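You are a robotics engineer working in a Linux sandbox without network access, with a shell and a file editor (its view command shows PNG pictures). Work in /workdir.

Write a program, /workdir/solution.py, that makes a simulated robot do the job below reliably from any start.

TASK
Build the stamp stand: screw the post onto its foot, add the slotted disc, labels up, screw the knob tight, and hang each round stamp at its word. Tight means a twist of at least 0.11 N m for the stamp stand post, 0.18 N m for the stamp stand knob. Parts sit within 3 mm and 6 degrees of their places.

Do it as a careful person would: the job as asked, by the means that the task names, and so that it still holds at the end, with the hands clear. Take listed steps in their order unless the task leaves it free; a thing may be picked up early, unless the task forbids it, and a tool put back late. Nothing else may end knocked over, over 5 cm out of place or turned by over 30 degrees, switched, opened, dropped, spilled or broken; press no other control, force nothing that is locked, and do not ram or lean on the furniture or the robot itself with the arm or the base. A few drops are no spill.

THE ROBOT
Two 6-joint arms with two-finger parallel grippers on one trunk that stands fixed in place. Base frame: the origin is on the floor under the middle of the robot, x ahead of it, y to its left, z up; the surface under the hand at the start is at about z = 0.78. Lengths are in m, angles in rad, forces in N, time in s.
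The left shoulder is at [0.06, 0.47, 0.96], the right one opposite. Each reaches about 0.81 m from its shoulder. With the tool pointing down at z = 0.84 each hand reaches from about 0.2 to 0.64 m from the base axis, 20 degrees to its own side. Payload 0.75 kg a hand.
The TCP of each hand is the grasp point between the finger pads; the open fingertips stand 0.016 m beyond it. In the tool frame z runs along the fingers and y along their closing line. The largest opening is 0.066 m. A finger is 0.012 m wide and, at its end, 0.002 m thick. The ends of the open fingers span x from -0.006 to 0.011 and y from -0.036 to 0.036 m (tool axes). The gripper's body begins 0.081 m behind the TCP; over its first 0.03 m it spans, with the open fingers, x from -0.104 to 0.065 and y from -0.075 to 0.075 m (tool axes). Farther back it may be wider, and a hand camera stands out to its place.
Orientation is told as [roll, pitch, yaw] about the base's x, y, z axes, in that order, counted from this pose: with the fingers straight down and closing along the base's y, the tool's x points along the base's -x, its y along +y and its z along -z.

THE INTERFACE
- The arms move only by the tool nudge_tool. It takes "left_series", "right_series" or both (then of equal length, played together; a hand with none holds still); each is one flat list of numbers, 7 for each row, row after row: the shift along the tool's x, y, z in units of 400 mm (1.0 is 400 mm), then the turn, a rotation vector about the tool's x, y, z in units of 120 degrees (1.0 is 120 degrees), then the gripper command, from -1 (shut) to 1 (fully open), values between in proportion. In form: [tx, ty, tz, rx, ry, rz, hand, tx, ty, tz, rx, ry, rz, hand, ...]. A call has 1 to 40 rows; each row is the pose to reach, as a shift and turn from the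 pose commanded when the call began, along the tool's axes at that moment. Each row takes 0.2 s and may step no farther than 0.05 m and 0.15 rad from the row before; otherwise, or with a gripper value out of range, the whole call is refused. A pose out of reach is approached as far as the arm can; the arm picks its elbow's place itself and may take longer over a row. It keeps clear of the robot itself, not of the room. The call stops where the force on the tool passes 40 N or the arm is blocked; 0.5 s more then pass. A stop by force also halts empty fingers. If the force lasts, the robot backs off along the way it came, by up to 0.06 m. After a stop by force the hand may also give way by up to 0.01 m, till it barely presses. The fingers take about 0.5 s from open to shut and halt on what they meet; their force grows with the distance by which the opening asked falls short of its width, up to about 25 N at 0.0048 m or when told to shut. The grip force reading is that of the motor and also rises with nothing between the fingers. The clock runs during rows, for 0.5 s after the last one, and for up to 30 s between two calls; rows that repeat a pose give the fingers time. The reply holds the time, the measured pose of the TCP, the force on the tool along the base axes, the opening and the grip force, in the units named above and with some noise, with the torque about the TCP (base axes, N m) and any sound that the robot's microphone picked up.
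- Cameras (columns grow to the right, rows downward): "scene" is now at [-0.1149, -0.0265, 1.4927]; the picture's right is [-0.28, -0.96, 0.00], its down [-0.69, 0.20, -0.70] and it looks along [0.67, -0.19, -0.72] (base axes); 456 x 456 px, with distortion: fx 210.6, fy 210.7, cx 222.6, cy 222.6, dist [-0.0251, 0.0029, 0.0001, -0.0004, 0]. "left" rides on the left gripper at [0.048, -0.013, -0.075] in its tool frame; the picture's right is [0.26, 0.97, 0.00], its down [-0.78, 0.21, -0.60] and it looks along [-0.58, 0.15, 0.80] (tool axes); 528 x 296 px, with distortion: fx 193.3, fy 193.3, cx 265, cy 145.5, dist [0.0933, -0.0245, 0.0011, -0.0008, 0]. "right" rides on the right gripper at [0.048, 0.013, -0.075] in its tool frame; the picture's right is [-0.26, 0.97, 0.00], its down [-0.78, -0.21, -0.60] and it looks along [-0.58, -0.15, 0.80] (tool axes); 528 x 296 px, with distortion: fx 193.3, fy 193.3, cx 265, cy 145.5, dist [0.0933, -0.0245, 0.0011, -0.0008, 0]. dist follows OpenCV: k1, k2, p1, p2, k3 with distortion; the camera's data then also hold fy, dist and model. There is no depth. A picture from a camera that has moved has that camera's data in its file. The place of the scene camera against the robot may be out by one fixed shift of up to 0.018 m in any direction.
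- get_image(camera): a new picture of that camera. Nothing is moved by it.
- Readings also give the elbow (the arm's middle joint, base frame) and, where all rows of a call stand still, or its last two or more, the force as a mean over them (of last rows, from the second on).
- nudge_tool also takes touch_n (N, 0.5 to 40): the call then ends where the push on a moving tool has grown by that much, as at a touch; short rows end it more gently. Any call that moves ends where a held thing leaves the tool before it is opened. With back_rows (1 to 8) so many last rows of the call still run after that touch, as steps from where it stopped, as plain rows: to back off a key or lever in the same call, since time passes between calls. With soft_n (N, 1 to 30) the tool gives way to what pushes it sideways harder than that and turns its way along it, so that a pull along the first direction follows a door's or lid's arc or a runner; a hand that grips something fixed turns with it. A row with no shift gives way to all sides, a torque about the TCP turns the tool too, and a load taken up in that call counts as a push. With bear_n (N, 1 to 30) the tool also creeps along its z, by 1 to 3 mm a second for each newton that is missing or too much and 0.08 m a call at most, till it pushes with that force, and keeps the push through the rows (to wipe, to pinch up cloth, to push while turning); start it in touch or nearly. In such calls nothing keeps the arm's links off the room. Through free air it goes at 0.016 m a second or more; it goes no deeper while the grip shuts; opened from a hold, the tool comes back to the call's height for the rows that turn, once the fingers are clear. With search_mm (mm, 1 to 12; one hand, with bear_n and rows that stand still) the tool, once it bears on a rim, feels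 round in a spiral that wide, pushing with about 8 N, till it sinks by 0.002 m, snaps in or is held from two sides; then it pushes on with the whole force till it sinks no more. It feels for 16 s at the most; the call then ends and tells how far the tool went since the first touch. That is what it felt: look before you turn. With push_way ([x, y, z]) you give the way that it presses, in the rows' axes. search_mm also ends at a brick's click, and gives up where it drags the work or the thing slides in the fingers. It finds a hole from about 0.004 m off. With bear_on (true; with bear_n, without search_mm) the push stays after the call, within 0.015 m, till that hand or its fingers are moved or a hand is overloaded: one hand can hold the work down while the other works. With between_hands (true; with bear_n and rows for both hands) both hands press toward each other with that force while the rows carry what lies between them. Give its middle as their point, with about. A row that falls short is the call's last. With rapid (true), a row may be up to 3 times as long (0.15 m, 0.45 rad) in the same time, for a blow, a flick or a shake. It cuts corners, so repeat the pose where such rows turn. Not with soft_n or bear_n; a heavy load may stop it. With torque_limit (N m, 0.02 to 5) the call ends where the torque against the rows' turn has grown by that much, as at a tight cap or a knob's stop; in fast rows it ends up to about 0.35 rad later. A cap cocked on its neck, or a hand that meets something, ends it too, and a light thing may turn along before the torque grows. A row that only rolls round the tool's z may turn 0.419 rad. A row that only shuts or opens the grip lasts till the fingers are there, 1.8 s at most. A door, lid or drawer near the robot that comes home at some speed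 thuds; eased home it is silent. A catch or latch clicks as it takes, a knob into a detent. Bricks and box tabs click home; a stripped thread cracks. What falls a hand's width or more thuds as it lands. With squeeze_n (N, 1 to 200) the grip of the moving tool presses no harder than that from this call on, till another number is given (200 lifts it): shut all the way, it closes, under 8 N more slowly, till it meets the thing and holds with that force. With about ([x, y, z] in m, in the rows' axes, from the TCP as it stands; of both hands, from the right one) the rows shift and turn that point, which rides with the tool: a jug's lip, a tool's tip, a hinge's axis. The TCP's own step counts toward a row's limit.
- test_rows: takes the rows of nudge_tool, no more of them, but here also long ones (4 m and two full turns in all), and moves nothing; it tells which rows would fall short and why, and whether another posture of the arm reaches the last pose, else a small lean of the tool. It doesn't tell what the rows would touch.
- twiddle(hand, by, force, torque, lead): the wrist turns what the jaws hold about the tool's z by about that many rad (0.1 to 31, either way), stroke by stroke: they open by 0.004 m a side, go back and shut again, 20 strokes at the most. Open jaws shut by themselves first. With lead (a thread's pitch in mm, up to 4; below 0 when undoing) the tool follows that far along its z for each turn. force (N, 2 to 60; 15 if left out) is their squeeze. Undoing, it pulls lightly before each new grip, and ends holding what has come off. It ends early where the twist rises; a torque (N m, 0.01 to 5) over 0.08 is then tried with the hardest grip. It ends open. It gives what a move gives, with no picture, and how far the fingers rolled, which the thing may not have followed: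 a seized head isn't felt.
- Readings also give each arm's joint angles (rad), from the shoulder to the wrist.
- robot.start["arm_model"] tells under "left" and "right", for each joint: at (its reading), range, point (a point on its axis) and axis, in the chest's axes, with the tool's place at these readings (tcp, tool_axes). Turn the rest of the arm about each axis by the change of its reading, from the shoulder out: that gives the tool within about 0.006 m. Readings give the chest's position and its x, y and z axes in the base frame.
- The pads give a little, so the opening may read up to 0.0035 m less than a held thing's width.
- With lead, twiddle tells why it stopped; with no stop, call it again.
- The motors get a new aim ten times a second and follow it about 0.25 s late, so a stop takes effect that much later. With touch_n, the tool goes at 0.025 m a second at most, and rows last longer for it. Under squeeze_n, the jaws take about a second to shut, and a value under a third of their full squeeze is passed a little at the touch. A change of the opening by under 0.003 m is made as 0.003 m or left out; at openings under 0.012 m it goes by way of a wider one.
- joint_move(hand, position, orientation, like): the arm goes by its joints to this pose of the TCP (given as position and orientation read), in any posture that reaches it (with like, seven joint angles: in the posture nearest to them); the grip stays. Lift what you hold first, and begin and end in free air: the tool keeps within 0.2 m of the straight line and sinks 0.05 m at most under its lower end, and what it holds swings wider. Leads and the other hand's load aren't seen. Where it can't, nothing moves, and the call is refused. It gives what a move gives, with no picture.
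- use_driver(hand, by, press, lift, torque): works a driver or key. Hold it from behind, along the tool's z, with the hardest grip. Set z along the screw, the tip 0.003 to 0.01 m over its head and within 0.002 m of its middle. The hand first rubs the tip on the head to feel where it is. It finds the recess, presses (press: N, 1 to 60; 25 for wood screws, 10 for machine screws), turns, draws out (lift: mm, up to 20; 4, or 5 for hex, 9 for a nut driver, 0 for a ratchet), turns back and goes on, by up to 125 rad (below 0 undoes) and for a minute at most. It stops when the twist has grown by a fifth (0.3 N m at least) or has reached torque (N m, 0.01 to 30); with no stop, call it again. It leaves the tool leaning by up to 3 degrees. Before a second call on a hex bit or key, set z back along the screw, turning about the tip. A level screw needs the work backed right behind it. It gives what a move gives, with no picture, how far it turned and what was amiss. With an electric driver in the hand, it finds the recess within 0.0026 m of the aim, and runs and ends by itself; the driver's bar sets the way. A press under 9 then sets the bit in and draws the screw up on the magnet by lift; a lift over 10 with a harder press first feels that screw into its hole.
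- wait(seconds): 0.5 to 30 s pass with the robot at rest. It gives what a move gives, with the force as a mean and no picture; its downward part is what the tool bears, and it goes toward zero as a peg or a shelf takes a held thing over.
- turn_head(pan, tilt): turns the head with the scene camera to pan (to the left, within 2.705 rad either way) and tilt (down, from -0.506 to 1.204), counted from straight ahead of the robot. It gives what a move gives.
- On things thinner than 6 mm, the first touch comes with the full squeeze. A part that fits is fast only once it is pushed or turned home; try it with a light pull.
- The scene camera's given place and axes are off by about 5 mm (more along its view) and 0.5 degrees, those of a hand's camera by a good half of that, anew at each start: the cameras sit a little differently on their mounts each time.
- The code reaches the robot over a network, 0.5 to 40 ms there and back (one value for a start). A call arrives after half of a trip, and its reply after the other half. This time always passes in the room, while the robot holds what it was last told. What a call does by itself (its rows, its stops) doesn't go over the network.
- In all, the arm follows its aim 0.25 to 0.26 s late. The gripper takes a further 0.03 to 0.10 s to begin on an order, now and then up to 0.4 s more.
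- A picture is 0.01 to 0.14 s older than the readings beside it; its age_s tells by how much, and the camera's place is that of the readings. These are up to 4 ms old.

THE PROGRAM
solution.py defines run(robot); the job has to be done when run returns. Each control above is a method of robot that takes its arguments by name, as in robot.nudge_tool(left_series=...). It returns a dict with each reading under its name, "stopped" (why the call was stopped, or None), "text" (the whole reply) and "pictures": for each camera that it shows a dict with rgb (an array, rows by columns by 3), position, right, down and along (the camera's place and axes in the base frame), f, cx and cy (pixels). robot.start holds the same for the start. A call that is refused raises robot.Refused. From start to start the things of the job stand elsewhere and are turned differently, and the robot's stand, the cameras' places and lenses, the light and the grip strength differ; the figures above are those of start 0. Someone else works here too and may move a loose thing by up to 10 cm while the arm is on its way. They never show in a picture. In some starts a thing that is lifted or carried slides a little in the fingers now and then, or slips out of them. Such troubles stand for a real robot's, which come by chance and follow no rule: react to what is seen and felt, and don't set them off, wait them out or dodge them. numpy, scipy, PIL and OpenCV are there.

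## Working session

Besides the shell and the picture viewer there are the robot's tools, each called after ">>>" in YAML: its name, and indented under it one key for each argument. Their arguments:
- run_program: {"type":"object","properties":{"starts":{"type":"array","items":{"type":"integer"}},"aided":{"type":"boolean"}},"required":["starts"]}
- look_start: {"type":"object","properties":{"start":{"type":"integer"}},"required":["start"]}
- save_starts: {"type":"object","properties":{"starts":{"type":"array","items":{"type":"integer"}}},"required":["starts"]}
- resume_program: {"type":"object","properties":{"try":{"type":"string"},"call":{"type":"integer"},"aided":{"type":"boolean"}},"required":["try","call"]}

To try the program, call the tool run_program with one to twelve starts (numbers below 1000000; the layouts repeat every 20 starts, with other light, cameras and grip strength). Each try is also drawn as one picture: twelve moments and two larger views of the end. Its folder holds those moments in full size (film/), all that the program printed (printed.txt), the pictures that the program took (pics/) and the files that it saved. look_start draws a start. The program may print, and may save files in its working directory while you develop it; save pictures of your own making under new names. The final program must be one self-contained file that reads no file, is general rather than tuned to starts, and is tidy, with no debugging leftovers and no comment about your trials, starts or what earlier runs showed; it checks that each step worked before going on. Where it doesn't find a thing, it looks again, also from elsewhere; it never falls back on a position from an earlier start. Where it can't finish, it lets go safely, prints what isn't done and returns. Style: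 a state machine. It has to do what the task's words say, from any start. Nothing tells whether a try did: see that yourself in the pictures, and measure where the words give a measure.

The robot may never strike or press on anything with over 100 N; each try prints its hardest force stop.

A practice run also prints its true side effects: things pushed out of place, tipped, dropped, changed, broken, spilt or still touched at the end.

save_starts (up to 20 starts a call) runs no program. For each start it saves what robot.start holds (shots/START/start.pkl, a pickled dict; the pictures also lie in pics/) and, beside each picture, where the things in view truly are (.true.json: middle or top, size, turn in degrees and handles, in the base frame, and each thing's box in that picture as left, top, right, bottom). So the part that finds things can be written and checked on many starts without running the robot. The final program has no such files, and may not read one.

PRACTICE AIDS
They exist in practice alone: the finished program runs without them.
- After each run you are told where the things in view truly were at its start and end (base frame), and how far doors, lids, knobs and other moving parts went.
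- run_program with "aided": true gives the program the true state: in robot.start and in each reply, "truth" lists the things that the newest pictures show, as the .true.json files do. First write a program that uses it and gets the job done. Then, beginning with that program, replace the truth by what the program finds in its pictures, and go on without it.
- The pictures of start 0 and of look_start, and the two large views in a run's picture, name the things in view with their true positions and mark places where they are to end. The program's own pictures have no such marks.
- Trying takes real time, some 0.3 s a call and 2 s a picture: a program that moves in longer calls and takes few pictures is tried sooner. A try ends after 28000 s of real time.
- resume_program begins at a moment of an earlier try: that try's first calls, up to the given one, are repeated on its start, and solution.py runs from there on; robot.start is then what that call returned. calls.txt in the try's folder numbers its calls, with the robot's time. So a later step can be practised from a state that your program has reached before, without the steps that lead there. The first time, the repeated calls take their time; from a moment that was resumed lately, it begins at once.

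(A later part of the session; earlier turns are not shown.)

```bash
cd /workdir; cat src/c_find.py
```

```text
from b_vision import *  # BUILD
# ---------------------------------------------------------------- calibration

ROUGH = [0.015, 0.015, 0.012, 0.05, 0.05, 0.1]       # spreads of a standing part, arm not calibrated
UPRIGHT = [0.006, 0.006, 0.0004, 0.003, 0.003, 0.1]  # the same, arm calibrated
LYING = [0.001, 0.005, 0.005, 0.1, 0.01, 0.01]       # of a lying part, whose x axis points down


class Calibration:
    """Joint offsets, arm bases and camera mounts that make all sights of standing parts agree."""
    ARM_SPREAD = np.array([0.025] * 6 + [0.006] * 3 + [0.005, 0.005, 0.001] + [0.004] * 3 + [0.005] * 3)
    PART_SPREAD = np.array([1, 1, 1e-5, 1e-5, 1e-5, 1])

    def __init__(self, arms):
        self.arms = arms
        self.places = {}
        self.records = []

    def add(self, key, sight):
        """key names a part that has not moved between its sights; None stands for the fingers."""
        if key is not None and key not in self.places:
            self.places[key] = standing(sight.place[:2, 3], yaw=yaw_of(sight.place))
        slack = 0.0005 if key is None else 0.0002 + 0.0015 * np.linalg.norm(sight.pose[:3, 3])
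        soften = np.linalg.inv(np.eye(6) + sight.weight * np.array([slack] * 3 + [0.002] * 3) ** 2)
        weight = soften @ sight.weight
        values, vectors = np.linalg.eigh((weight + weight.T) / 2)
        scale = np.sqrt(np.maximum(values, 0) + 1.0)
        self.records.append((key, sight.view.arm, sight.view.angles, sight.pose,
                             scale[:, None] * vectors.T, vectors.T @ soften @ sight.pull / scale))

    def forget_parts(self):
        self.places = {}
        self.records = [record for record in self.records if record[0] is None]

    def solve(self, tolerances=(1000, 200, 40, 12, 12, 12)):
        size = len(self.ARM_SPREAD)
        first = {arm: size * k for k, arm in enumerate(self.arms)}
        first.update({key: size * len(self.arms) + 6 * k for k, key in enumerate(self.places)})
        prior = 1 / np.r_[np.tile(self.ARM_SPREAD, len(self.arms)), np.tile(self.PART_SPREAD, len(self.places))] ** 2
        for tolerance in tolerances:
            H = np.diag(prior)
            g = prior * np.r_[np.concatenate([arm.errors for arm in self.arms]), np.zeros(6 * len(self.places))]
            for key, arm, angles, pose, scale, rest in self.records:
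                misfit, J = self.linearise(key, arm, angles, pose)
                columns = first[arm] + np.arange(size)
                if key is not None:
                    J, columns = np.hstack([J, np.eye(6)]), np.r_[columns, first[key] + np.arange(6)]
                error, J = scale @ misfit + rest, scale @ J
                w = 1 / (1 + error @ error / tolerance)
                H[np.ix_(columns, columns)] += w * J.T @ J
                g[columns] += w * J.T @ error
            step = -np.linalg.solve(H, g)
            for arm in self.arms:
                arm.set_errors(arm.errors + step[first[arm]:][:size])
            for key in self.places:
                self.places[key] = self.places[key] @ nudge(step[first[key]:][:6] * [1, 1, 0, 0, 0, 1])

    def linearise(self, key, arm, angles, pose):
        """How far the predicted frame lies from the fitted one, and its slope by the arm's errors."""
        tool, axes, points = arm.linkage.chain(angles + arm.offsets)
        camera = tool @ arm.mount
        place = tool if key is None else self.places[key]
        motions = [np.hstack([np.cross(axes, place[:3, 3] - points), axes])]
        for M in (arm.linkage.base, camera):
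            own = M[:3, :3].T
            motions += [np.hstack([own, 0 * own]), np.hstack([np.cross(own, place[:3, 3] - M[:3, 3]), own])]
        motions = np.vstack(motions)
        if key is None:
            motions[:12] = 0
        J = -np.hstack([motions[:, :3] @ place[:3, :3], motions[:, 3:] @ place[:3, :3]]).T
        return between(pose, inverse(camera) @ place), J


# ---------------------------------------------------------------- finding parts

class Plan:
    """A level grid over the desk, onto which pictures are laid out."""
    CELL = 0.002

    def __init__(self, low=(0.14, -0.82), high=(0.66, 0.42)):
        self.low = np.array(low)
        x, y = (np.arange(a, b, self.CELL) for a, b in zip(low, high))
        self.xy = np.stack(np.meshgrid(x, y, indexing="ij"), -1)
        self.laid = {}

    def cell(self, xy):
        return tuple(np.clip(np.round((xy - self.low) / self.CELL).astype(int), 0, np.array(self.xy.shape[:2]) - 1))

    def lay(self, view, paint, z):
        """The paint's likeness at this height, and where the view shows that place from above."""
        if (view, z) not in self.laid:
            eye = view.camera[:3, 3]
            uv = view.project(np.dstack([self.xy, np.full(self.xy.shape[:2], z)])).astype(np.float32)
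            steep = np.linalg.norm(self.xy - eye[:2], axis=2) < 1.15 * (eye[2] - z)
            self.laid[view, z] = uv, view.sample(view.clear, uv) * steep
        uv, shown = self.laid[view, z]
        return view.sample(view.likeness(paint), uv) * shown, shown

    def mean_over(self, image, reach, shape):
        """The image's mean over a shape laid round each cell; shape(x, y) tells which offsets are in it."""
        cells = int(np.ceil(reach / self.CELL))
        kernel = shape(*np.mgrid[-cells:cells + 1, -cells:cells + 1] * self.CELL).astype(np.float32)
        return cv2.filter2D(image, -1, kernel / kernel.sum(), borderType=cv2.BORDER_CONSTANT)

    def ring(self, image, inner, outer):
        return self.mean_over(image, outer, lambda x, y: (np.hypot(x, y) >= inner) & (np.hypot(x, y) <= outer))

    def bars(self, image, azimuth, radius, length):
        """How much each place looks like the middle of a lying cylinder."""
        def outside(x, y):
            along, across = x * np.cos(azimuth) + y * np.sin(azimuth), y * np.cos(azimuth) - x * np.sin(azimuth)
            return np.maximum(abs(along) - length / 2, abs(across) - radius)
        reach = np.hypot(length / 2 + 0.008, radius + 0.008)
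        return (self.mean_over(image, reach, lambda x, y: outside(x, y) < -0.001)
                - self.mean_over(image, reach, lambda x, y: abs(outside(x, y) - 0.0055) < 0.0025))

    def patches(self, view, paint, z, radius):
        """How much each place looks like a round patch of the paint, and whether it shows."""
        like, shown = self.lay(view, paint, z)
        bands = ((0.25 * radius, 0.92 * radius), (1.1 * radius + 0.002, 1.2 * radius + 0.005))
        cover = [self.ring(shown, *band) for band in bands]
        inside, around = (self.ring(like, *band) / np.maximum(share, 0.3) for band, share in zip(bands, cover))
        shows = (cover[0] > (0.6 if radius > 0.03 else 0.9)) & (cover[1] > 0.4)
        return np.maximum(inside - around, 0) * shows, shows

    def near(self, xy, radius):
        return np.linalg.norm(self.xy - xy, axis=2) < radius


# The round face by which each part is found: its paint, height and radius.
FACES = {"disc": ("plate", 0.004, 0.084), "foot": ("black", 0.01, 0.056),
         **{word: (word, 0.069, 0.011) for word in WORDS},
         "post": ("steel", 0.084, 0.01), "knob": ("black", 0.018, 0.015)}
CONVINCING = 0.4  # the merit from which a part counts as found


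def likeliest(*options):
    return max(options, key=lambda option: option[0])


def slot_angle(view, place):
    """The turn of a disc lying about at this place, up to the slots' spacing."""
    angles = np.arange(180) * np.pi / 90
    points = np.linspace(0.03, 0.078, 13)[:, None, None] * spokes(angles)[0] + UP * Disc.PLATE
    uv = view.project(points + place[:3, 3])
    plate, shown = view.sample(view.likeness("plate"), uv), view.sample(view.clear, uv)
    gaps = (np.average(plate, weights=shown + 1e-9) - plate) * shown
    return np.angle((gaps * np.exp(10j * angles)).sum()) / 10


def sight_of(view, name, place, spread, reach=0.005):
    """Fits a part that is expected within reach (m) of this place."""
    shape = HEADS[name] if hangs(name, place) and view.held != name else SHAPES[name]
    guess = inverse(view.camera) @ place
    pixels = view.focal[0] * reach / max(np.linalg.norm(guess[:3, 3] + guess[:3, 2] * shape.height), 0.05)
    return Sight(view, shape, guess, spread, np.clip(pixels, 2, 14))


def best_sight(view, name, places, spread, reach, best=None):
    """The best fit of a part from these guesses, the likeliest first; a disc is also tried turned."""
    turns = np.array([0, 1, -1, 2, -2, 3, -3, 4, -4, 5]) * np.pi / 50 if name == "disc" else [0]
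    for place, turn in itertools.product(places, turns):
        if best and best.outline > 0.92:
            break
        sight = sight_of(view, name, place @ frame(rot_z(turn)), spread, reach)
        if not best or sight.outline > best.outline + 0.06 and sight.count > 0.7 * best.count:
            best = sight
    return best


def confirm(name, views, place, spread, reach=0.005):
    """How well the views agree that the part is about at this place (0 to 1), and just where it is."""
    sights = [sight_of(view, name, place, spread, reach) for view in views]
    sights = [sight for sight in sights if sight.count and sight.shown > 0.75]
    if not sights:
        return 0.0, place
    best = max(sights, key=lambda sight: sight.support)
    return sum(sight.support for sight in sights) / (len(sights) + 0.3), best.place


def find(name, views, plan, taken=(), slack=0.004, base=DESK_Z):
    """The best place for a standing part: its merit (0 to 1), its place and its sights.

    taken lists circles (middle, radius) where it is not; slack is how far the views may disagree."""
    paint, height, radius = FACES[name]
    maps = [plan.patches(view, paint, base + height, radius) for view in views]
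    size = 2 * int(slack / plan.CELL) + 1
    votes = sum(cv2.blur(cv2.dilate(score, np.ones((size, size))), (size, size)) * shows for score, shows in maps)
    votes = votes / (sum(shows * 1.0 for _, shows in maps) + 0.5)
    for middle, extent in taken:
        votes[plan.near(middle, extent)] = 0
    best = (0.0, None, [])
    for _ in range(4):
        peak = np.unravel_index(votes.argmax(), votes.shape)
        if votes[peak] < max(0.1, 0.5 * best[0]):
            break
        around = plan.near(plan.xy[peak], 1.5 * slack + 0.002)
        merits, sights = [], []
        for view, (score, shows) in zip(views, maps):
            if shows[peak]:
                cell = np.unravel_index((score * around).argmax(), score.shape)
                place = standing(plan.xy[cell], base)
                if name == "disc":
                    place = standing(plan.xy[cell], base, slot_angle(view, place))
                sight = None
                if score[cell] > 0.1:
                    sight = sight_of(view, name, place, ROUGH if slack > 0.01 else UPRIGHT, 0.004 + radius / 12)
                merits.append(sight.support * min(1.0, 0.3 + score[cell]) if sight else 0.0)
                if sight and sight.support > 0.4:
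                    sights.append(sight)
        merit = sum(merits) / (len(merits) + 0.3)
        if sights and merit > best[0]:
            middle = np.median([sight.place[:2, 3] for sight in sights], axis=0)
            lead = max(sights, key=lambda sight: sight.support * sight.count).place
            best = (merit, standing(middle, base, yaw_of(lead)), sights)
        votes[plan.near(plan.xy[peak], radius + slack + 0.01)] = 0
    return best


def find_all(names, views, slack):
    """The place and the sights of each of these parts that shows."""
    plan, found, taken = Plan(), {}, []
    for name in names:
        merit, place, sights = find(name, views, plan, taken, slack)
        log("find", name, round(merit, 2), len(sights))  # BUILD
        if merit > CONVINCING:
            if name == "disc":
                align_slots(sights, place)
            found[name] = place, sights
            taken.append((place[:2, 3], SHAPES[name].radius + 0.008))
    return found


def find_lying(name, views, plan, taken):
    """The best place for a stamp, post or knob that lies on its side: its merit and its place."""
    solids = SHAPES[name].solids
    radius, bottom, top = solids[-1] if name in WORDS else solids[0]
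    slope = np.arctan2(solids[0][0] - radius, top - solids[0][2])
    laid = [plan.lay(view, FACES[name][0], DESK_Z + radius) for view in views]
    like = sum(like for like, _ in laid) / (sum(shown for _, shown in laid) + 0.3)
    free = ~np.any([plan.near(middle, extent) for middle, extent in taken], axis=0)
    best = (0.0, None)
    for azimuth in np.arange(48) * np.pi / 24:
        votes = plan.bars(like, azimuth, radius, top - bottom) * free
        for _ in range(3):
            peak = np.unravel_index(votes.argmax(), votes.shape)
            share = min(1.0, 0.3 + votes[peak])
            if share < max(0.5, best[0]):
                break
            middle = frame(rot_z(azimuth) @ rot_y(np.pi / 2 + slope), [*plan.xy[peak], DESK_Z + radius])
            showing = sorted((view for view, (_, shown) in zip(views, laid) if shown[peak] > 0.99),
                             key=lambda view: np.linalg.norm(view.camera[:3, 3] - middle[:3, 3]))
            for along in (top + bottom) / 2 + (top - bottom) * np.array([0, -0.1, 0.1]):
                merit, place = confirm(name, showing[:3], middle @ frame(None, -along * UP), LYING, 0.004)
                best = likeliest(best, (merit * share, place))
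            votes[plan.near(plan.xy[peak], top - bottom)] = 0
    return best


def find_loose(name, views, plan, taken):
    """The best place for a part that stands or lies on the desk: its merit and its place."""
    best = find(name, views, plan, taken)[:2]
    return best if best[0] > 0.6 or name == "disc" else likeliest(best, find_lying(name, views, plan, taken))


def label_colours(sights):
    """How much each of the disc's ten labels looks like each word's paint."""
    likeness, weight = np.zeros((10, len(WORDS))), np.full((10, 1), 1e-6)
    near, far, wide = Disc.LABEL
    x, y = np.meshgrid(np.linspace(near + 0.002, far - 0.002, 12), np.linspace(0.0015 - wide, wide - 0.0015, 5))
    patch = np.stack([x.ravel(), y.ravel(), np.full(x.size, Disc.PLATE)], 1)
    for sight in sights:
        view = sight.view
        uv = view.pixels(apply(sight.pose, np.array([patch @ rot_z(k * np.pi / 5).T for k in range(10)])))
        shown = view.sample(view.clear, uv) / np.linalg.norm(sight.pose[:3, 3]) ** 2
        likeness += np.stack([(view.sample(view.likeness(word), uv) * shown).sum(1) for word in WORDS], 1)
        weight += shown.sum(1)[:, None]
    return likeness / weight


def align_slots(sights, place):
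    """Numbers the slots of each sight of the disc as they are numbered at this place."""
    for sight in sights:
        turn = rot_z(np.round(between(sight.place, place)[5] / (np.pi / 5)) * np.pi / 5)
        change = np.kron(np.eye(2), turn)
        sight.pose = sight.pose @ frame(turn)
        sight.weight, sight.pull = change.T @ sight.weight @ change, change.T @ sight.pull
```

```bash
cd /workdir; cat src/d_arm.py src/e_room.py
```

```text
from c_find import *  # BUILD
# ---------------------------------------------------------------- moving an arm

FULL_OPENING = 0.066
FAST, SLOW = 0.17, 0.05  # m/s


class Trouble(Exception):
    """A step did not go as planned."""


class Arm:
    """One arm. Poses given to it are true ones; it allows for its errors, sag and friction."""
    ROW_TIME = 0.2
    EASY_REACH, FULL_REACH = 0.585, 0.593  # from the shoulder to the wrist
    # A joint rests off its aim by its sag, and trails it by its friction: rad, and rad per N m of weight.
    SAG = np.array([[0, 7, 6.6, 0, 0, 0], [0, 2.2, 0, 22, 5, 0]]) / 1000
    FRICTION = np.array([[2, 6.5, 7.3, 0.8, 1.5, 2], [0, 2.1, 0, 0, 0, 0]]) / 1000
    LEVERS = np.array([0.45, 0.45, 0.35, 0.2, 0.2, 0.07])      # m at the work per rad

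    def __init__(self, robot, side):
        self.robot, self.side = robot, side
        shoulder = [0.06, 0.47 if side == "left" else -0.47, 0.96]
        self.nominal, self.linkage = Linkage(shoulder), Linkage(shoulder)
        picture = robot.start["pictures"][side]
        u, _, v = np.linalg.svd(np.array([picture["right"], picture["down"], picture["along"]]).T)
        self.given_mount = inverse(read_pose(robot.start, side)) @ frame(u @ v, picture["position"])
        self.set_errors(np.zeros(18))
        self.light = None
        self.held, self.hold = None, None  # the part in the fingers and its frame in the tool's
        self.aimed_opening = FULL_OPENING
        self.lag = {-1: np.zeros(6), 1: np.zeros(6)}  # learnt rest of each joint's error, by its way
        self.read(robot.start)
        self.lose_track()

    def set_errors(self, errors):
        self.errors, self.offsets = errors, errors[:6]
        self.linkage.base = self.nominal.base @ nudge(errors[6:12])
        self.mount = self.given_mount @ nudge(errors[12:])

    def read(self, reply):
        """Takes the joint angles that best suit both the joints' and the tool's readings."""
        self.reply = reply
        mirror = -1 if self.side == "left" else 1
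        angles = np.delete(reply[self.side + "_joint angles"], 2) * [mirror, 1, 1, mirror, 1, mirror]
        tool, axes, points = self.nominal.chain(angles)
        measured = read_pose(reply, self.side)
        J = np.vstack([np.cross(axes, tool[:3, 3] - points).T / 0.0001, axes.T / 0.001, np.eye(6) / 0.0005])
        error = np.r_[(measured - tool)[:3, 3] / 0.0001, rotvec(measured[:3, :3] @ tool[:3, :3].T) / 0.001, np.zeros(6)]
        self.angles = angles + np.linalg.lstsq(J, error, rcond=None)[0]
        self.opening = reply[self.side + "_opening"]

    def pose_at(self, angles):
        return self.linkage.pose(angles + self.offsets)

    def angles_for(self, pose):
        return self.linkage.angles(pose) - self.offsets

    @property
    def pose(self):
        return self.pose_at(self.angles)

    @property
    def lean(self):
        """The hand's lean while the held part is upright."""
        return np.arctan2(-self.hold[0, 2], -self.hold[2, 2])

    def reaches(self, pose):
        return self.bends_to(pose) and not self.linkage.overreach(pose, self.EASY_REACH).any()

    def bends_to(self, pose):
        return self.linkage.within_limits(self.angles_for(pose))

    def drawn_in(self, pose):
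        return shifted(pose, self.linkage.overreach(pose, self.FULL_REACH))

    def view_pose(self, target, yaw, lean, distance):
        """A pose that shows the target just above the fingertips, leaning more where the reach asks it."""
        heading = self.linkage.heading(target)
        eye_to_target = self.mount[:3, 3] + distance * unit(np.array([-0.23, 0, 1]))
        for extra in np.radians(np.arange(0, 51, 5)):
            R = rot(-extra * spokes(heading)[1]) @ tool_pose(target, yaw, lean)[:3, :3]
            pose = frame(R, target - R @ eye_to_target)
            if self.reaches(pose):
                return pose
        return None

    def look(self):
        return View(self.robot.get_image(camera=self.side)["pictures"][self.side], self)

    def aim(self, angles, ways):
        """The command that brings the joints to these angles, each moving its way (-1, 0 or 1)."""
        weight = self.nominal.gravity(angles)
        lag = (self.lag[1] * (1 + ways) + self.lag[-1] * (1 - ways)) / 2
        sag, friction = self.SAG[0] + self.SAG[1] * weight, self.FRICTION[0] + self.FRICTION[1] * abs(weight)
        return self.nominal.pose(angles - sag - lag + ways * friction)

    def lose_track(self):
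        """After a call that moved the robot's aim by itself, that aim is only roughly known."""
        self.command, self.tracking = self.aim(self.angles, np.zeros(6)), False

    def regain_track(self):
        """Gives the robot an absolute aim again; to be called in free air."""
        if not self.tracking:
            self.command = self.aim(self.angles, np.zeros(6))
            R = self.command[:3, :3] @ rot_y(np.pi)
            turn = [np.arctan2(R[2, 1], R[2, 2]), -np.arcsin(R[2, 0]), np.arctan2(R[1, 0], R[0, 0])]
            try:
                self.read(self.robot.joint_move(hand=self.side, position=self.command[:3, 3].tolist(),
                                                orientation=[float(a) for a in turn],
                                                like=list(self.reply[self.side + "_joint angles"])))
                self.tracking = True
            except self.robot.Refused as refusal:
                print(f"The {self.side} arm goes on with a rough aim: {refusal}")

    def send(self, commands, **options):
        """Plays commanded poses as rows; returns why the robot stopped, or None."""
        rows, last = [], self.command
        for command in commands:
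            step = between(last, command)
            count = int(max(np.linalg.norm(step[:3]) / 0.049, np.linalg.norm(step[3:]) / 0.147)) + 1
            rows += [blend(last, command, (k + 1) / count) for k in range(count)]
            last = command
        return self.play(rows, **options)

    def play(self, rows, **options):
        grip = float(np.clip(2 * self.aimed_opening / FULL_OPENING - 1, -1, 1))
        units = np.array([0.4] * 3 + [np.radians(120)] * 3)
        for start in range(0, len(rows), 40):
            part = rows[start:start + 40]
            series = [float(x) for row in part for x in (*between(self.command, row) / units, grip)]
            self.read(self.robot.nudge_tool(**{self.side + "_series": series}, **options))
            self.command = part[-1]
            if self.reply["stopped"] or "bear_n" in options:
                self.lose_track()
                break
        return self.reply["stopped"]

    def leg(self, start, end, speed):
        """Poses along a straight leg, eased at its ends; the wrist rolls the way that it can."""
        def split(M):
            tilt = turn_onto(-UP, M[:3, 2])
            yaw = yaw_of(tilt.T @ M[:3, :3] @ rot_y(np.pi))
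            heading = self.linkage.heading(M[:3, 3])
            return np.r_[M[:3, 3], rotvec(tilt), heading + wrap(yaw - heading)]
        a, b = split(start), split(end)
        seconds = max(np.linalg.norm((b - a)[:3]) / speed, np.linalg.norm((b - a)[3:]) / (3.2 * speed))
        count = int(np.ceil(seconds / self.ROW_TIME + 0.7))
        t = np.arange(1, count + 1) / count
        shares = t - 0.35 * np.sin(2 * np.pi * t) / (2 * np.pi)
        return [self.drawn_in(frame(rot(x[3:6]) @ rot_z(x[6]) @ rot_y(np.pi), x[:3]))
                for x in a + shares[:, None] * (b - a)]

    def follow(self, poses, free=True, **options):
        """Takes the tool through these poses, one a row; in free air it learns from the result."""
        commands, ways, last = [], np.zeros(6), self.angles
        for pose in poses:
            angles = self.angles_for(pose)
            ways = np.where(abs(angles - last) * self.LEVERS > 0.00012, np.sign(angles - last), ways)
            commands.append(self.aim(angles, ways))
            last = angles
        resting = self.aim(last, ways * [1, 0, 0, 1, 1, 1])
        stopped = self.send(commands + [commands[-1], resting], **options)
        if free and self.tracking:
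            gain = 0.6 if len(poses) < 8 else 0.25
            for way, lag in self.lag.items():
                lag += gain * np.clip(self.angles - last, -0.004, 0.004) * (ways == way)
        return stopped

    def move(self, *poses, speed=FAST, free=True, **options):
        path, start = [], self.pose
        for pose in poses:
            path += self.leg(start, pose, speed)
            start = pose
        stopped = self.follow(path, free, **options)
        if stopped:
            raise Trouble(f"the {self.side} arm stopped: {stopped}")

    def miss(self, pose):
        error = between(pose, self.pose)
        return max(np.linalg.norm(error[:3]), 0.08 * np.linalg.norm(error[3:]))

    def settle(self, pose, tolerance=0.0006):
        """Corrects the tool's pose in free air until it is this close."""
        for _ in range(5):
            if self.miss(pose) < tolerance:
                break
            self.move(pose, speed=SLOW)

    def glide(self, start, end, tolerance):
        """Runs from start to end, again until it arrives no more than this to the side."""
        way = unit((end - start)[:3, 3])
        for attempt in range(4):
            if attempt or self.miss(start) > 0.004:
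                self.move(start, speed=SLOW)
            for share in (0.55, 1.0):
                self.move(blend(start, end, share), speed=SLOW)
            if np.linalg.norm(np.cross(way, (self.pose - end)[:3, 3] * [1, 1, 0])) < tolerance * (1 + attempt / 4):
                break
        log("glide", attempt, (self.pose - end)[:3, 3] * 1000)  # BUILD

    def set_opening(self, opening, **options):
        self.aimed_opening = opening
        return self.send([self.command], **options)

    def roll(self, angle, step=0.41, **options):
        """Rolls the tool about its own axis, by step rad a row at most; returns why it stopped."""
        count = int(abs(angle) / step) + 1
        return self.play([self.command @ frame(rot_z(angle * (k + 1) / count)) for k in range(count)], **options)

    def push(self, step):
        """Shifts the tool by a short step, also where the robot's aim is only roughly known."""
        goal = shifted(self.pose, step)
        if self.tracking:
            self.move(goal, speed=SLOW * 1.5)
        else:
            step = self.drawn_in(goal)[:3, 3] - self.pose[:3, 3]
            self.send([shifted(self.command, step * share) for share in (0.15, 0.4, 0.7, 1, 1)])

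    def back_off(self, distance):
        self.push(-distance * self.pose[:3, 2])

    def rest(self, seconds):
        self.read(self.robot.wait(seconds=seconds))

    def twist(self, readings=1):
        """The mean torque (N m) with which the hand turns its work clockwise."""
        moments = [self.reply[self.side + "_moment"][2]]
        while len(moments) < readings:
            self.rest(0.5)
            moments.append(self.reply[self.side + "_moment"][2])
        return np.mean(moments)
from d_arm import *  # BUILD
# ---------------------------------------------------------------- planning

ROOMY, SNUG = 0.012, 0.003  # clearance that is ample, and the least that will do
HOVER = 0.04                # how far from a part the hand stops to look
# Where each part is gripped: the fingertips' height on it, and its width there.
GRIPS = {word: (0.054, 0.0212) for word in WORDS}
GRIPS.update(post=(0.064, 0.02), knob=(0.003, 0.03), disc=(0.0065, 0.026))
LEANS = np.radians([0, 12, 22, -12, 32, -22, 42])
RIGHTING_LEANS = np.radians([42, -42, 52, -52, 62, -62, 72])  # for standing up a part that lies
YAWS = np.radians(np.arange(-150, 151, 15))  # counted from the arm's heading
HAND_BOXES = (((-25, -77, -110), (25, 77, -75)), ((41, -29, -110), (69, 29, -67)),
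              ((-106, -30, -140), (-30, 30, -85)), ((-40, -40, -200), (40, 40, -140)))


def gape(name):
    """The opening with which the fingers go round a part."""
    return GRIPS[name][1] + 0.011


def hand_balls(opening):
    """The hand as balls (x, y, z, radius) in the tool's frame."""
    fingers, balls = Fingers(opening), []
    for side in (-1, 1):
        for back in np.array([0, 5, 10, 16, 23, 31, 40, 50, 60, 72, 85]) / 1000:
            corners = np.array([fingers.corner(side, *which, back) for which in ((0, 0), (0, 1), (1, 1), (1, 0))])
            balls += [(*point, 0.04 * back) for point in (*corners, *(corners + np.roll(corners, 1, 0)) / 2)]
    for low, high in HAND_BOXES:
        grid = np.meshgrid(*(np.linspace(a, b, (b - a) // 22 + 2) / 1000 for a, b in zip(low, high)))
        balls += [(*point, 0.008) for point in np.stack(grid, -1).reshape(-1, 3)]
    return np.array(balls)


def part_balls(name, hold):
    """A held part as balls in the tool's frame."""
    points = np.vstack(hoops(name, 0.02))
    return np.c_[apply(hold, points), np.zeros(len(points))]


def grasp(name, place, yaw, lean, off_axis=0.003):
    """The tool's pose for gripping an upright part; the pads' middle lies off the tool's axis."""
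    turned = tool_pose((0, 0, 0), yaw, lean)
    pad = np.array([off_axis, 0, Fingers.TIP - 0.005])
    lowest = min(apply(turned, Fingers(0).corner(1, near, 0, 0))[2] for near in (0, 1))
    return shifted(turned, place[:3, 3] + np.r_[-apply(turned, pad)[:2], GRIPS[name][0] - lowest])


def lean_cost(lean):
    return 1.5 * abs(lean) + 3 * lean ** 2 + 0.2 * (lean < 0)


def upright_hand(pose, hold, place):
    """The pose, corrected so that the held part stands upright at the place."""
    R = turn_onto((pose @ hold)[:3, 2], UP) @ pose[:3, :3]
    return frame(R, place[:3, 3] - R @ hold[:3, 3])


def backed_off(pose, distance=HOVER):
    return shifted(pose, -distance * pose[:3, 2])


def cheapest(*options):
    return min(options, key=lambda option: option[0])


class Goal:
    """A place for a part, with the shifts (m) from which it is brought there.

    touching names the parts that it is to touch; facing is the yaw from which the camera sees best."""

    def __init__(self, place, shifts=(), touching=(), facing=None):
        self.place, self.shifts, self.touching, self.facing = place, shifts, touching, facing

    def way(self, pose):
        return [shifted(pose, shift) for shift in self.shifts] + [pose] if self.shifts else [backed_off(pose), pose]


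class Room:
    """Where the parts are, and how far a hand keeps from them and from the rest of the desk."""
    # Things that are not part of the job stand behind it: how far behind, and how high at most.
    BEHIND = ((0.025, 0.075), (0.075, 0.19), (0.14, 1.0))

    def __init__(self):
        self.places = {}
        self.back = 0.0

    def put(self, name, place):
        self.places[name] = place
        self.back = max(self.back, place[0, 3] + SHAPES[name].radius)

    def footprints(self, but):
        return [footprint(name, place) for name, place in self.places.items() if name != but]

    def ceiling(self):
        """A height that clears all parts."""
        tops = [place[2, 3] + SHAPES[name].height for name, place in self.places.items()]
        return max(tops + [DESK_Z + SHAPES["post"].height]) + 0.022

    def trespass(self, points, radii):
        """How far these balls reach into the space where other things may stand."""
        return max(0, *((np.minimum(points[:, 0] - self.back - behind, DESK_Z + height - points[:, 2]) + radii).max()
                        for behind, height in self.BEHIND))

    def clearance(self, points, radii, ignoring=()):
        """How far these balls keep from the desk and the parts."""
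        low = points[:, 2] < self.ceiling()
        points, radii = points[low], radii[low]
        gaps = [(points[:, 2] - DESK_Z - radii)[radii > 0.001].min(initial=ROOMY)]
        for name, place in self.places.items():
            shape = SHAPES[name]
            if name in ignoring or not len(points):
                continue
            local = apply(inverse(place), points)
            radial, z = np.hypot(local[:, 0], local[:, 1]), local[:, 2]
            if radial.min() < shape.radius + 2 * ROOMY:
                for radius, bottom, top in shape.solids:
                    beside, beyond = radial - radius, np.maximum(bottom - z, z - top)
                    outside = np.hypot(np.maximum(beside, 0), np.maximum(beyond, 0))
                    gaps.append((outside + np.minimum(np.maximum(beside, beyond), 0) - radii).min())
        return min(gaps + [ROOMY])

    def aloft(self, pose, balls):
        """The pose raised until these balls clear all parts."""
        lowest = (apply(pose, balls[:, :3])[:, 2] - balls[:, 3]).min()
        return shifted(pose, max(self.ceiling() - lowest, 0) * UP)

    def way_cost(self, arm, way, balls, ignoring):
        """The cost of coming down to the first of these poses and going on through them."""
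        top = self.aloft(way[0], balls)
        if not all(map(arm.reaches, way)) or not arm.bends_to(arm.drawn_in(top)):
            return np.inf
        poses = [arm.drawn_in(blend(a, b, share)) for a, b in zip([top, *way], way) for share in (0.25, 0.5, 0.75, 1)]
        points, radii = np.vstack([apply(pose, balls[:, :3]) for pose in poses]), np.tile(balls[:, 3], len(poses))
        gap = self.clearance(points, radii, ignoring)
        return np.inf if gap < SNUG else 6 * (1 - gap / ROOMY) ** 2 + 100 * self.trespass(points, radii)

    def best_yaw(self, arm, name, goal, lean):
        """The cheapest turn of the hand round the part's axis at this goal: the cost and the tool's pose."""
        if lies(goal.place):
            options = [(0.0, goal.place @ grasp(name, frame(), np.pi * (lean < 0), lean))]
        else:
            yaws, costs = arm.linkage.heading(goal.place[:3, 3]) + YAWS, 0.1 * abs(YAWS)
            if goal.facing is not None:
                costs = costs + 0.25 * wrap(yaws - goal.facing) ** 2
            options = ((cost, grasp(name, goal.place, yaw, lean)) for cost, yaw in sorted(zip(costs, yaws)))
        hand, best = hand_balls(gape(name)), (np.inf, None)
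        for cost, pose in options:
            if cost >= best[0]:
                break
            if arm.reaches(pose):
                balls = np.vstack([hand, part_balls(name, inverse(pose) @ goal.place)])
                cost += self.way_cost(arm, goal.way(pose), balls, (name, *goal.touching))
                best = cheapest(best, (cost, pose))
        return best

    def best_grasp(self, arm, name, *goals, limit=np.inf):
        """The cheapest grasp that suits all these goals: the cost and the tool's pose at each."""
        best = (limit, None)
        for lean in LEANS:
            cost, poses = lean_cost(lean), []
            for goal in goals:
                if cost < best[0]:
                    more, pose = self.best_yaw(arm, name, goal, lean)
                    cost, poses = cost + more, [*poses, pose]
            best = cheapest(best, (cost, poses))
        return best if best[1] else (np.inf, None)
```

```bash
cd /workdir; cat src/f_bench.py; cat src/devlog.py dev/full.py dev/harness.py dev/ed1.py
```

```text
from e_room import *  # BUILD
# ---------------------------------------------------------------- looking and handling

# Views of the desk: the place looked at (x, y), and the hand's yaw and lean in degrees.
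SURVEY = {
    "left": ((0.25, -0.1, 0, -10), (0.4, 0.0, 0, -10), (0.4, 0.05, 30, -10), (0.55, 0.05, 90, -10),
             (0.4, 0.1, 60, -10), (0.4, 0.08, 10, 20), (0.25, 0.2, -90, -10), (0.35, 0.2, -120, -10)),
    "right": ((0.4, -0.45, -120, -10), (0.45, -0.4, -90, -10), (0.55, -0.05, -90, -10), (0.45, -0.4, -60, -10),
              (0.4, -0.45, -30, -10), (0.4, -0.25, -30, -10), (0.25, -0.1, 0, -10), (0.35, -0.25, 30, 20),
              (0.4, -0.3, 60, -10), (0.35, -0.35, 120, -10), (0.4, -0.35, 150, -10), (0.4, -0.25, 150, -10),
              (0.4, -0.15, 150, -10)),
}
PARKED = {"left": tool_pose((0.27, 0.36, 1.05), -0.4), "right": tool_pose((0.28, -0.48, 1.05), 0.0)}
CLOSE_UP = [0.005, 0.005, 0.0015, 0.01, 0.01, 0.05]
HELD = [0.001, 0.001, 0.001, 0.015, 0.03, 0.05]     # the spreads of a part that has stayed put in the fingers
SLIPPED = [0.003, 0.003, 0.003, 0.03, 0.06, 0.05]
PADS = frame(None, (0.003, 0, Fingers.TIP - 0.003))


def called(name):
    return f"the {name} stamp" if name in WORDS else f"the {name}"


class Lost(Trouble):
    """A part is not where it was."""

    def __init__(self, name):
        super().__init__(f"{called(name)} is not where it was")
        self.name = name


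class Bench:
    """Both arms at the desk: finding parts, picking them up and setting them down."""

    def __init__(self, robot):
        self.left, self.right = self.arms = Arm(robot, "left"), Arm(robot, "right")
        self.room = Room()
        self.area = []     # places where parts have stood; the desk between them is free to use
        self.origins = {}  # where each part was last picked up

    # ------------------------------------------------------------ getting about

    def balls(self, arm):
        hand = hand_balls(max(arm.opening, arm.aimed_opening))
        return np.vstack([hand, part_balls(arm.held, arm.hold)]) if arm.held else hand

    def aloft(self, arm, pose):
        return self.room.aloft(pose, self.balls(arm))

    def park(self, arm):
        if apart(arm.pose, PARKED[arm.side]) > 0.03:
            arm.regain_track()
            arm.move(self.aloft(arm, arm.pose), PARKED[arm.side])

    def travel(self, arm, pose):
        """Goes up clear of all parts, across and down to the pose, the other arm out of the way."""
        self.park(self.left if arm is self.right else self.right)
        arm.regain_track()
        if apart(arm.pose, pose) < 0.005 and arm.miss(at_height(pose, arm.pose[2, 3])) < 0.008:
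            arm.move(pose, speed=SLOW)
        else:
            arm.move(self.aloft(arm, arm.pose), self.aloft(arm, pose), pose)

    # ------------------------------------------------------------ looking

    def views(self, arm, outlooks, distance=0.28, z=DESK_Z + 0.03):
        found, hand = [], hand_balls(FULL_OPENING)
        arm.aimed_opening = 0.0 if arm.held else FULL_OPENING
        for x, y, yaw, lean in outlooks:
            pose = arm.view_pose(np.array([x, y, z]), np.radians(yaw), np.radians(lean), distance)
            if pose is not None and self.area:
                pose = shifted(pose, [-self.room.trespass(apply(pose, hand[:, :3]), hand[:, 3]), 0, 0])
            if pose is not None and arm.reaches(pose):
                self.travel(arm, pose)
                found.append(self.look_at_held(arm) if arm.held else arm.look())
        return found

    def survey(self):
        return [view for arm in self.arms for view in self.views(arm, SURVEY[arm.side])]

    def views_round(self, middle, radius, distance):
        """Views from four sides of places on a circle, a little above this middle."""
        arm = self.left if middle[1] > 0 else self.right
        yaws = arm.linkage.heading(middle) + np.radians([-135, -45, 45, 135])
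        outlooks = [(*(middle[:2] + radius * spokes(yaw)[0][:2]), np.degrees(yaw), -10) for yaw in yaws]
        return self.views(arm, outlooks, distance, middle[2] + 0.02)

    def calibrate(self, views):
        """Finds the arms' errors from the fingers and from parts that several views show."""
        calibration = Calibration(self.arms)
        for arm in self.arms:
            sights = [Sight(view, Fingers(view.opening), inverse(arm.mount), [0.004] * 3 + [0.005] * 3, 20)
                      for view in views if view.arm is arm]
            for sight in sorted(sights, key=lambda sight: -sight.support)[:3]:
                calibration.add(None, sight)
        calibration.solve()
        for view in views:
            view.mask_fingers()
        for names, slack in ((("disc", "foot", *WORDS[:8]), 0.025), (tuple(FACES), 0.004)):
            calibration.forget_parts()
            for name, (place, sights) in find_all(names, views, slack).items():
                calibration.places[name] = place
                for sight in sights:
                    calibration.add(name, sight)
            calibration.solve()
        for name, place in calibration.places.items():
            self.room.put(name, place)
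            self.area.append(place[:2, 3])

    def find_on_desk(self, name, views):
        """Looks for a part apart from all the others, and again from near by if in doubt; returns its place or None."""
        taken = [(middle, radius + 0.004) for middle, radius in self.room.footprints(but=name)]
        plan = Plan(high=(self.room.back + 0.1, 0.42))
        for _ in range(2):
            merit, place = find_loose(name, views, plan, taken)
            log("refind", name, merit, place is not None and place[:3, 2:].T, truth(name))  # BUILD
            if merit < CONVINCING / 2:
                break
            middle, radius = footprint(name, place)
            if merit < 0.6:
                near = Plan(middle - radius - 0.05, middle + radius + 0.05)
                merit, place = find_loose(name, self.views_round(np.r_[middle, DESK_Z], 0.0, 0.27), near, taken)
                log("closer", name, merit, place is not None and place[:3, 2:].T, truth(name))  # BUILD
            if merit > CONVINCING + 0.05:
                return place
            taken.append((middle, radius))
        return None

    def sight(self, view, name, reach=0.005):
        """Fits a part about at its place, leaving out what other parts may cover."""
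        expected = self.room.places[name]
        others = {other: place for other, place in self.room.places.items() if other != name}
        offsets = [0 * UP] if name == "disc" else [0 * UP, *(0.6 * reach * spokes(np.arange(4) * np.pi / 2)[0])]
        return best_sight(view.without(others, above=top_of(name, expected) - 0.01), name,
                          [shifted(expected, offset) for offset in offsets], LYING if lies(expected) else CLOSE_UP, reach)

    def locate(self, view, name, reach=0.005):
        """Corrects a part's place from a picture taken near it."""
        sight = self.sight(view, name, reach)
        log("locate", name, sight, self.room.places[name])  # BUILD
        if sight.count and not sight.convincing:
            raise Lost(name)
        place = sight.place
        self.room.places[name] = place if lies(place) else standing(place[:2, 3], place[2, 3], yaw_of(place))
        return self.room.places[name]

    def look_at_held(self, arm):
        """Measures how the part lies in the fingers, where it may have slid or swung; returns the picture."""
        if not self.grips(arm, arm.held):
            raise Trouble(f"{called(arm.held)} has left the fingers")
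        view = arm.look()
        places = [shifted(arm.pose @ PADS @ frame(rot_y(swing)) @ inverse(PADS) @ arm.hold, -slide * UP)
                  for slide in (0, 0.005, 0.01) for swing in (0, -0.06, 0.06, -0.13, 0.13, -0.22, 0.22)]
        sight = best_sight(view, arm.held, places, SLIPPED, 0.004, sight_of(view, arm.held, places[0], HELD, 0.001))
        log("held", arm.held, sight, arm.pose @ arm.hold)  # BUILD
        if sight.convincing:
            arm.hold = arm.mount @ sight.pose
        return view.without({arm.held: arm.pose @ arm.hold})

    # ------------------------------------------------------------ picking up and setting down

    @staticmethod
    def grips(arm, name):
        return -0.005 < arm.opening - GRIPS[name][1] < 0.002

    def close_on(self, arm, name):
        arm.set_opening(0.0)
        if not self.grips(arm, name):
            log("opening", arm.opening)  # BUILD
            raise Lost(name)

    def grip(self, arm, name, pose):
        """Grips the part as planned, following any small shift of it."""
        planned = inverse(self.room.places[name]) @ pose
        arm.aimed_opening = gape(name)
        self.travel(arm, backed_off(pose))
        pose = self.locate(arm.look(), name) @ planned
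        arm.move(backed_off(pose, HOVER / 2), pose, speed=SLOW)
        arm.settle(self.locate(arm.look(), name, 0.003) @ planned, 0.0012)
        log("grip", name, between(self.room.places[name] @ planned, arm.pose) * 1000, truth(name))  # BUILD
        self.close_on(arm, name)
        self.origins[name] = self.room.places.pop(name)
        arm.held, arm.hold = name, inverse(arm.pose) @ self.origins[name]
        arm.hold[1, 3] = 0.0
        if name != "disc":
            arm.hold = arm.hold @ frame(rot_z(np.arctan2(-arm.hold[1, 0], arm.hold[1, 1])))

    def pick(self, arm, name, pose):
        self.grip(arm, name, pose)
        arm.move(shifted(arm.pose, 0.004 * UP), backed_off(arm.pose), speed=SLOW)

    def let_go(self, arm, place):
        """Opens the fingers round the part, which rests at this place, and draws them back."""
        name, arm.held = arm.held, None
        self.room.places[name] = frame(rot_z(yaw_of(arm.pose @ arm.hold)), place[:3, 3])
        arm.set_opening(gape(name))
        arm.back_off(HOVER)

    def set_down(self, arm, spot, pose):
        """Stands the held part at the spot, the hand turned as in this pose."""
        name = arm.held
        self.travel(arm, backed_off(pose))
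        self.look_at_held(arm)
        pose = upright_hand(pose, arm.hold, spot)
        arm.move(shifted(pose, 0.005 * UP), speed=SLOW)
        arm.move(shifted(pose, -0.001 * UP), speed=SLOW, free=False)
        self.let_go(arm, spot)
        self.locate(arm.look(), name)

    def put_back(self, arm):
        """Stands the held part where it came from, or as near to that as the hand can."""
        name, origin = arm.held, standing(self.origins[arm.held][:2, 3])
        for spot in (origin, *self.free_spots(name, origin)):
            cost, pose = self.room.best_yaw(arm, name, Goal(spot), arm.lean)
            if cost < np.inf:
                return self.set_down(arm, spot, pose)
        raise Trouble(f"there is no room to set down {called(name)}")

    def free_spots(self, name, here, keep_off=()):
        """Places within the parts' area, but outside these circles, where the part could stand; the nearest first."""
        xy = Plan(np.min(self.area, axis=0), np.max(self.area, axis=0)).xy[::8, ::8].reshape(-1, 2)
        others = [(middle, radius + SHAPES[name].radius + 0.016) for middle, radius in self.room.footprints(but=name)]
        for middle, radius in (*others, *keep_off):
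            xy = xy[np.linalg.norm(xy - middle, axis=1) > radius]
        return sorted(map(standing, xy), key=lambda spot: apart(spot, here))

    def plan_shift(self, name, goals, keep_off, limit):
        """A way for either arm to stand the part where the right hand can take it well for these goals.

        Returns the arm, its poses at both ends and the new place, or None."""
        here, best = self.room.places[name], (limit, None)
        firsts = [(lean_cost(lean) + cost, arm, lean, pose)
                  for arm in self.arms for lean in (RIGHTING_LEANS if lies(here) else LEANS)
                  for cost, pose in [self.room.best_yaw(arm, name, Goal(here), lean)]]
        least = cheapest(*firsts)[0] + (self.room.best_grasp(self.right, name, *goals)[0] if goals else 0.0)
        for spot in self.free_spots(name, here, keep_off):
            carry = 4 * apart(spot, here)
            if least + carry < best[0]:
                limit = best[0] - cheapest(*firsts)[0] - carry
                onward = self.room.best_grasp(self.right, name, Goal(spot), *goals, limit=limit)[0]
                for first, arm, lean, pose in firsts:
                    if first + carry + onward < best[0]:
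                        second, end = self.room.best_yaw(arm, name, Goal(spot), lean)
                        best = cheapest(best, (first + second + carry + onward, (arm, pose, end, spot)))
        return best[1]

    def shift(self, name, goals, keep_off, limit):
        """Carries out the best such way; tells whether there was one."""
        plan = self.plan_shift(name, goals, keep_off, limit)
        if plan:
            arm, pose, end, spot = plan
            log("shift", name, arm.side, spot[:2, 3], 180 - np.degrees(tilt_of(pose)))  # BUILD
            self.pick(arm, name, pose)
            self.set_down(arm, spot, end)
        return bool(plan)
"dev only"
import numpy as np
STATE={'f':None,'robot':None}
def log(*a):
    if STATE['f'] is None: return
    out=[]
    for i,x in enumerate(a):
        if hasattr(x,'support'):
            from a_base import between
            out.append('sup %.2f/%.2f n %d'%(x.support,x.outline,x.count)); 
            if i+1<len(a) and np.shape(a[i+1])==(4,4): out.append('d '+str((between(a[i+1],x.place)*1000).round(1))+' at '+str((x.place[:3,3]*1000).round(1))); break
        elif isinstance(x,float): out.append('%.4g'%x)
        else: out.append(str(x))
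    r=STATE['robot']; print('[%d %.0f]'%(r.n,r.t) if r else '',*out,file=STATE['f'],flush=True)
def truth(*names):
    r=STATE['robot']
    if r is None: return ''
    return '; '.join('%s %s y%d t%d'%(n,[round(c*1000) for c in t['centre']],t['yaw'],t['tilt']) for n in dict.fromkeys(names) for k,t in r.truth.items() if k in(n+' stamp','stamp stand '+n,'slotted '+n))
def checkpoint(job):
    if STATE['f'] is None: return
    import harness; log('==',job.state.name); harness.save(job,job.state.name)
import sys; sys.path.insert(0,'/workdir/dev')
from harness import *
import devlog
from g_job import *
def run(robot):
    robot=Rec(robot); devlog.STATE.update(f=open('dev.txt','w'),robot=robot)
    job=Job(robot)
    try: job.run()
    except Exception: print(traceback.format_exc()[-600:])
"dev only: records replies, saves the job's state at each step, resumes"
import sys,pickle,os,time,traceback; sys.path.insert(0,'/workdir/src')
import numpy as np
np.set_printoptions(precision=2,suppress=True,linewidth=200)
class Rec:
    def __init__(s,robot,n=0):
        s._r=robot; s.start=robot.start; s.Refused=robot.Refused; s.n=n; s.f=open('log.pkl','wb'); pickle.dump((n,'start',{},robot.start),s.f); s.t=0; s.truth={}
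    def __getattr__(s,name):
        if name.startswith('_'): raise AttributeError(name)
        def call(**k):
            r=getattr(s._r,name)(**k); s.n+=1; s.t=r.get('time_s',s.t)
            for t in r.get('truth') or []: s.truth[t['name']]=t
            pickle.dump((s.n,name,k,r),s.f); s.f.flush()
            return r
        return call
    def __reduce__(s): return (int,(0,))
def readlog(run):
    out=[]
    with open(f'/workdir/runs/{run}/log.pkl','rb') as f:
        while True:
            try: out.append(pickle.load(f))
            except EOFError: return out
def save(job,tag):
    pickle.dump(job,open(f'state_{job.robot.n:04d}_{tag}.pkl','wb'))
def load(path,robot=None):
    job=pickle.load(open(path,'rb')); job.robot=robot
    for a in job.arms: a.robot=robot
    return job
def resume(robot,run,n):
    import devlog,glob
    robot=Rec(robot,n); devlog.STATE.update(f=open('dev.txt','w'),robot=robot)
    job=load(glob.glob(f'/workdir/runs/{run}/state_{n:04d}_*.pkl')[0],robot)
    return robot,job
def tr(robot,*names):
    return '; '.join('%s %s y%s t%s'%(n,t['centre'],t['yaw'],t['tilt']) for n in names for k,t in robot.truth.items() if n in k)
import re
def sub(f,a,b,n=1):
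    s=open('/workdir/src/'+f).read(); assert s.count(a)==n,(f,a,s.count(a)); open('/workdir/src/'+f,'w').write(s.replace(a,b))
def cut(f,a,b,new):
    s=open('/workdir/src/'+f).read(); i=s.index(a); j=s.index(b,i) if b else len(s); open('/workdir/src/'+f,'w').write(s[:i]+new+s[j:])
```

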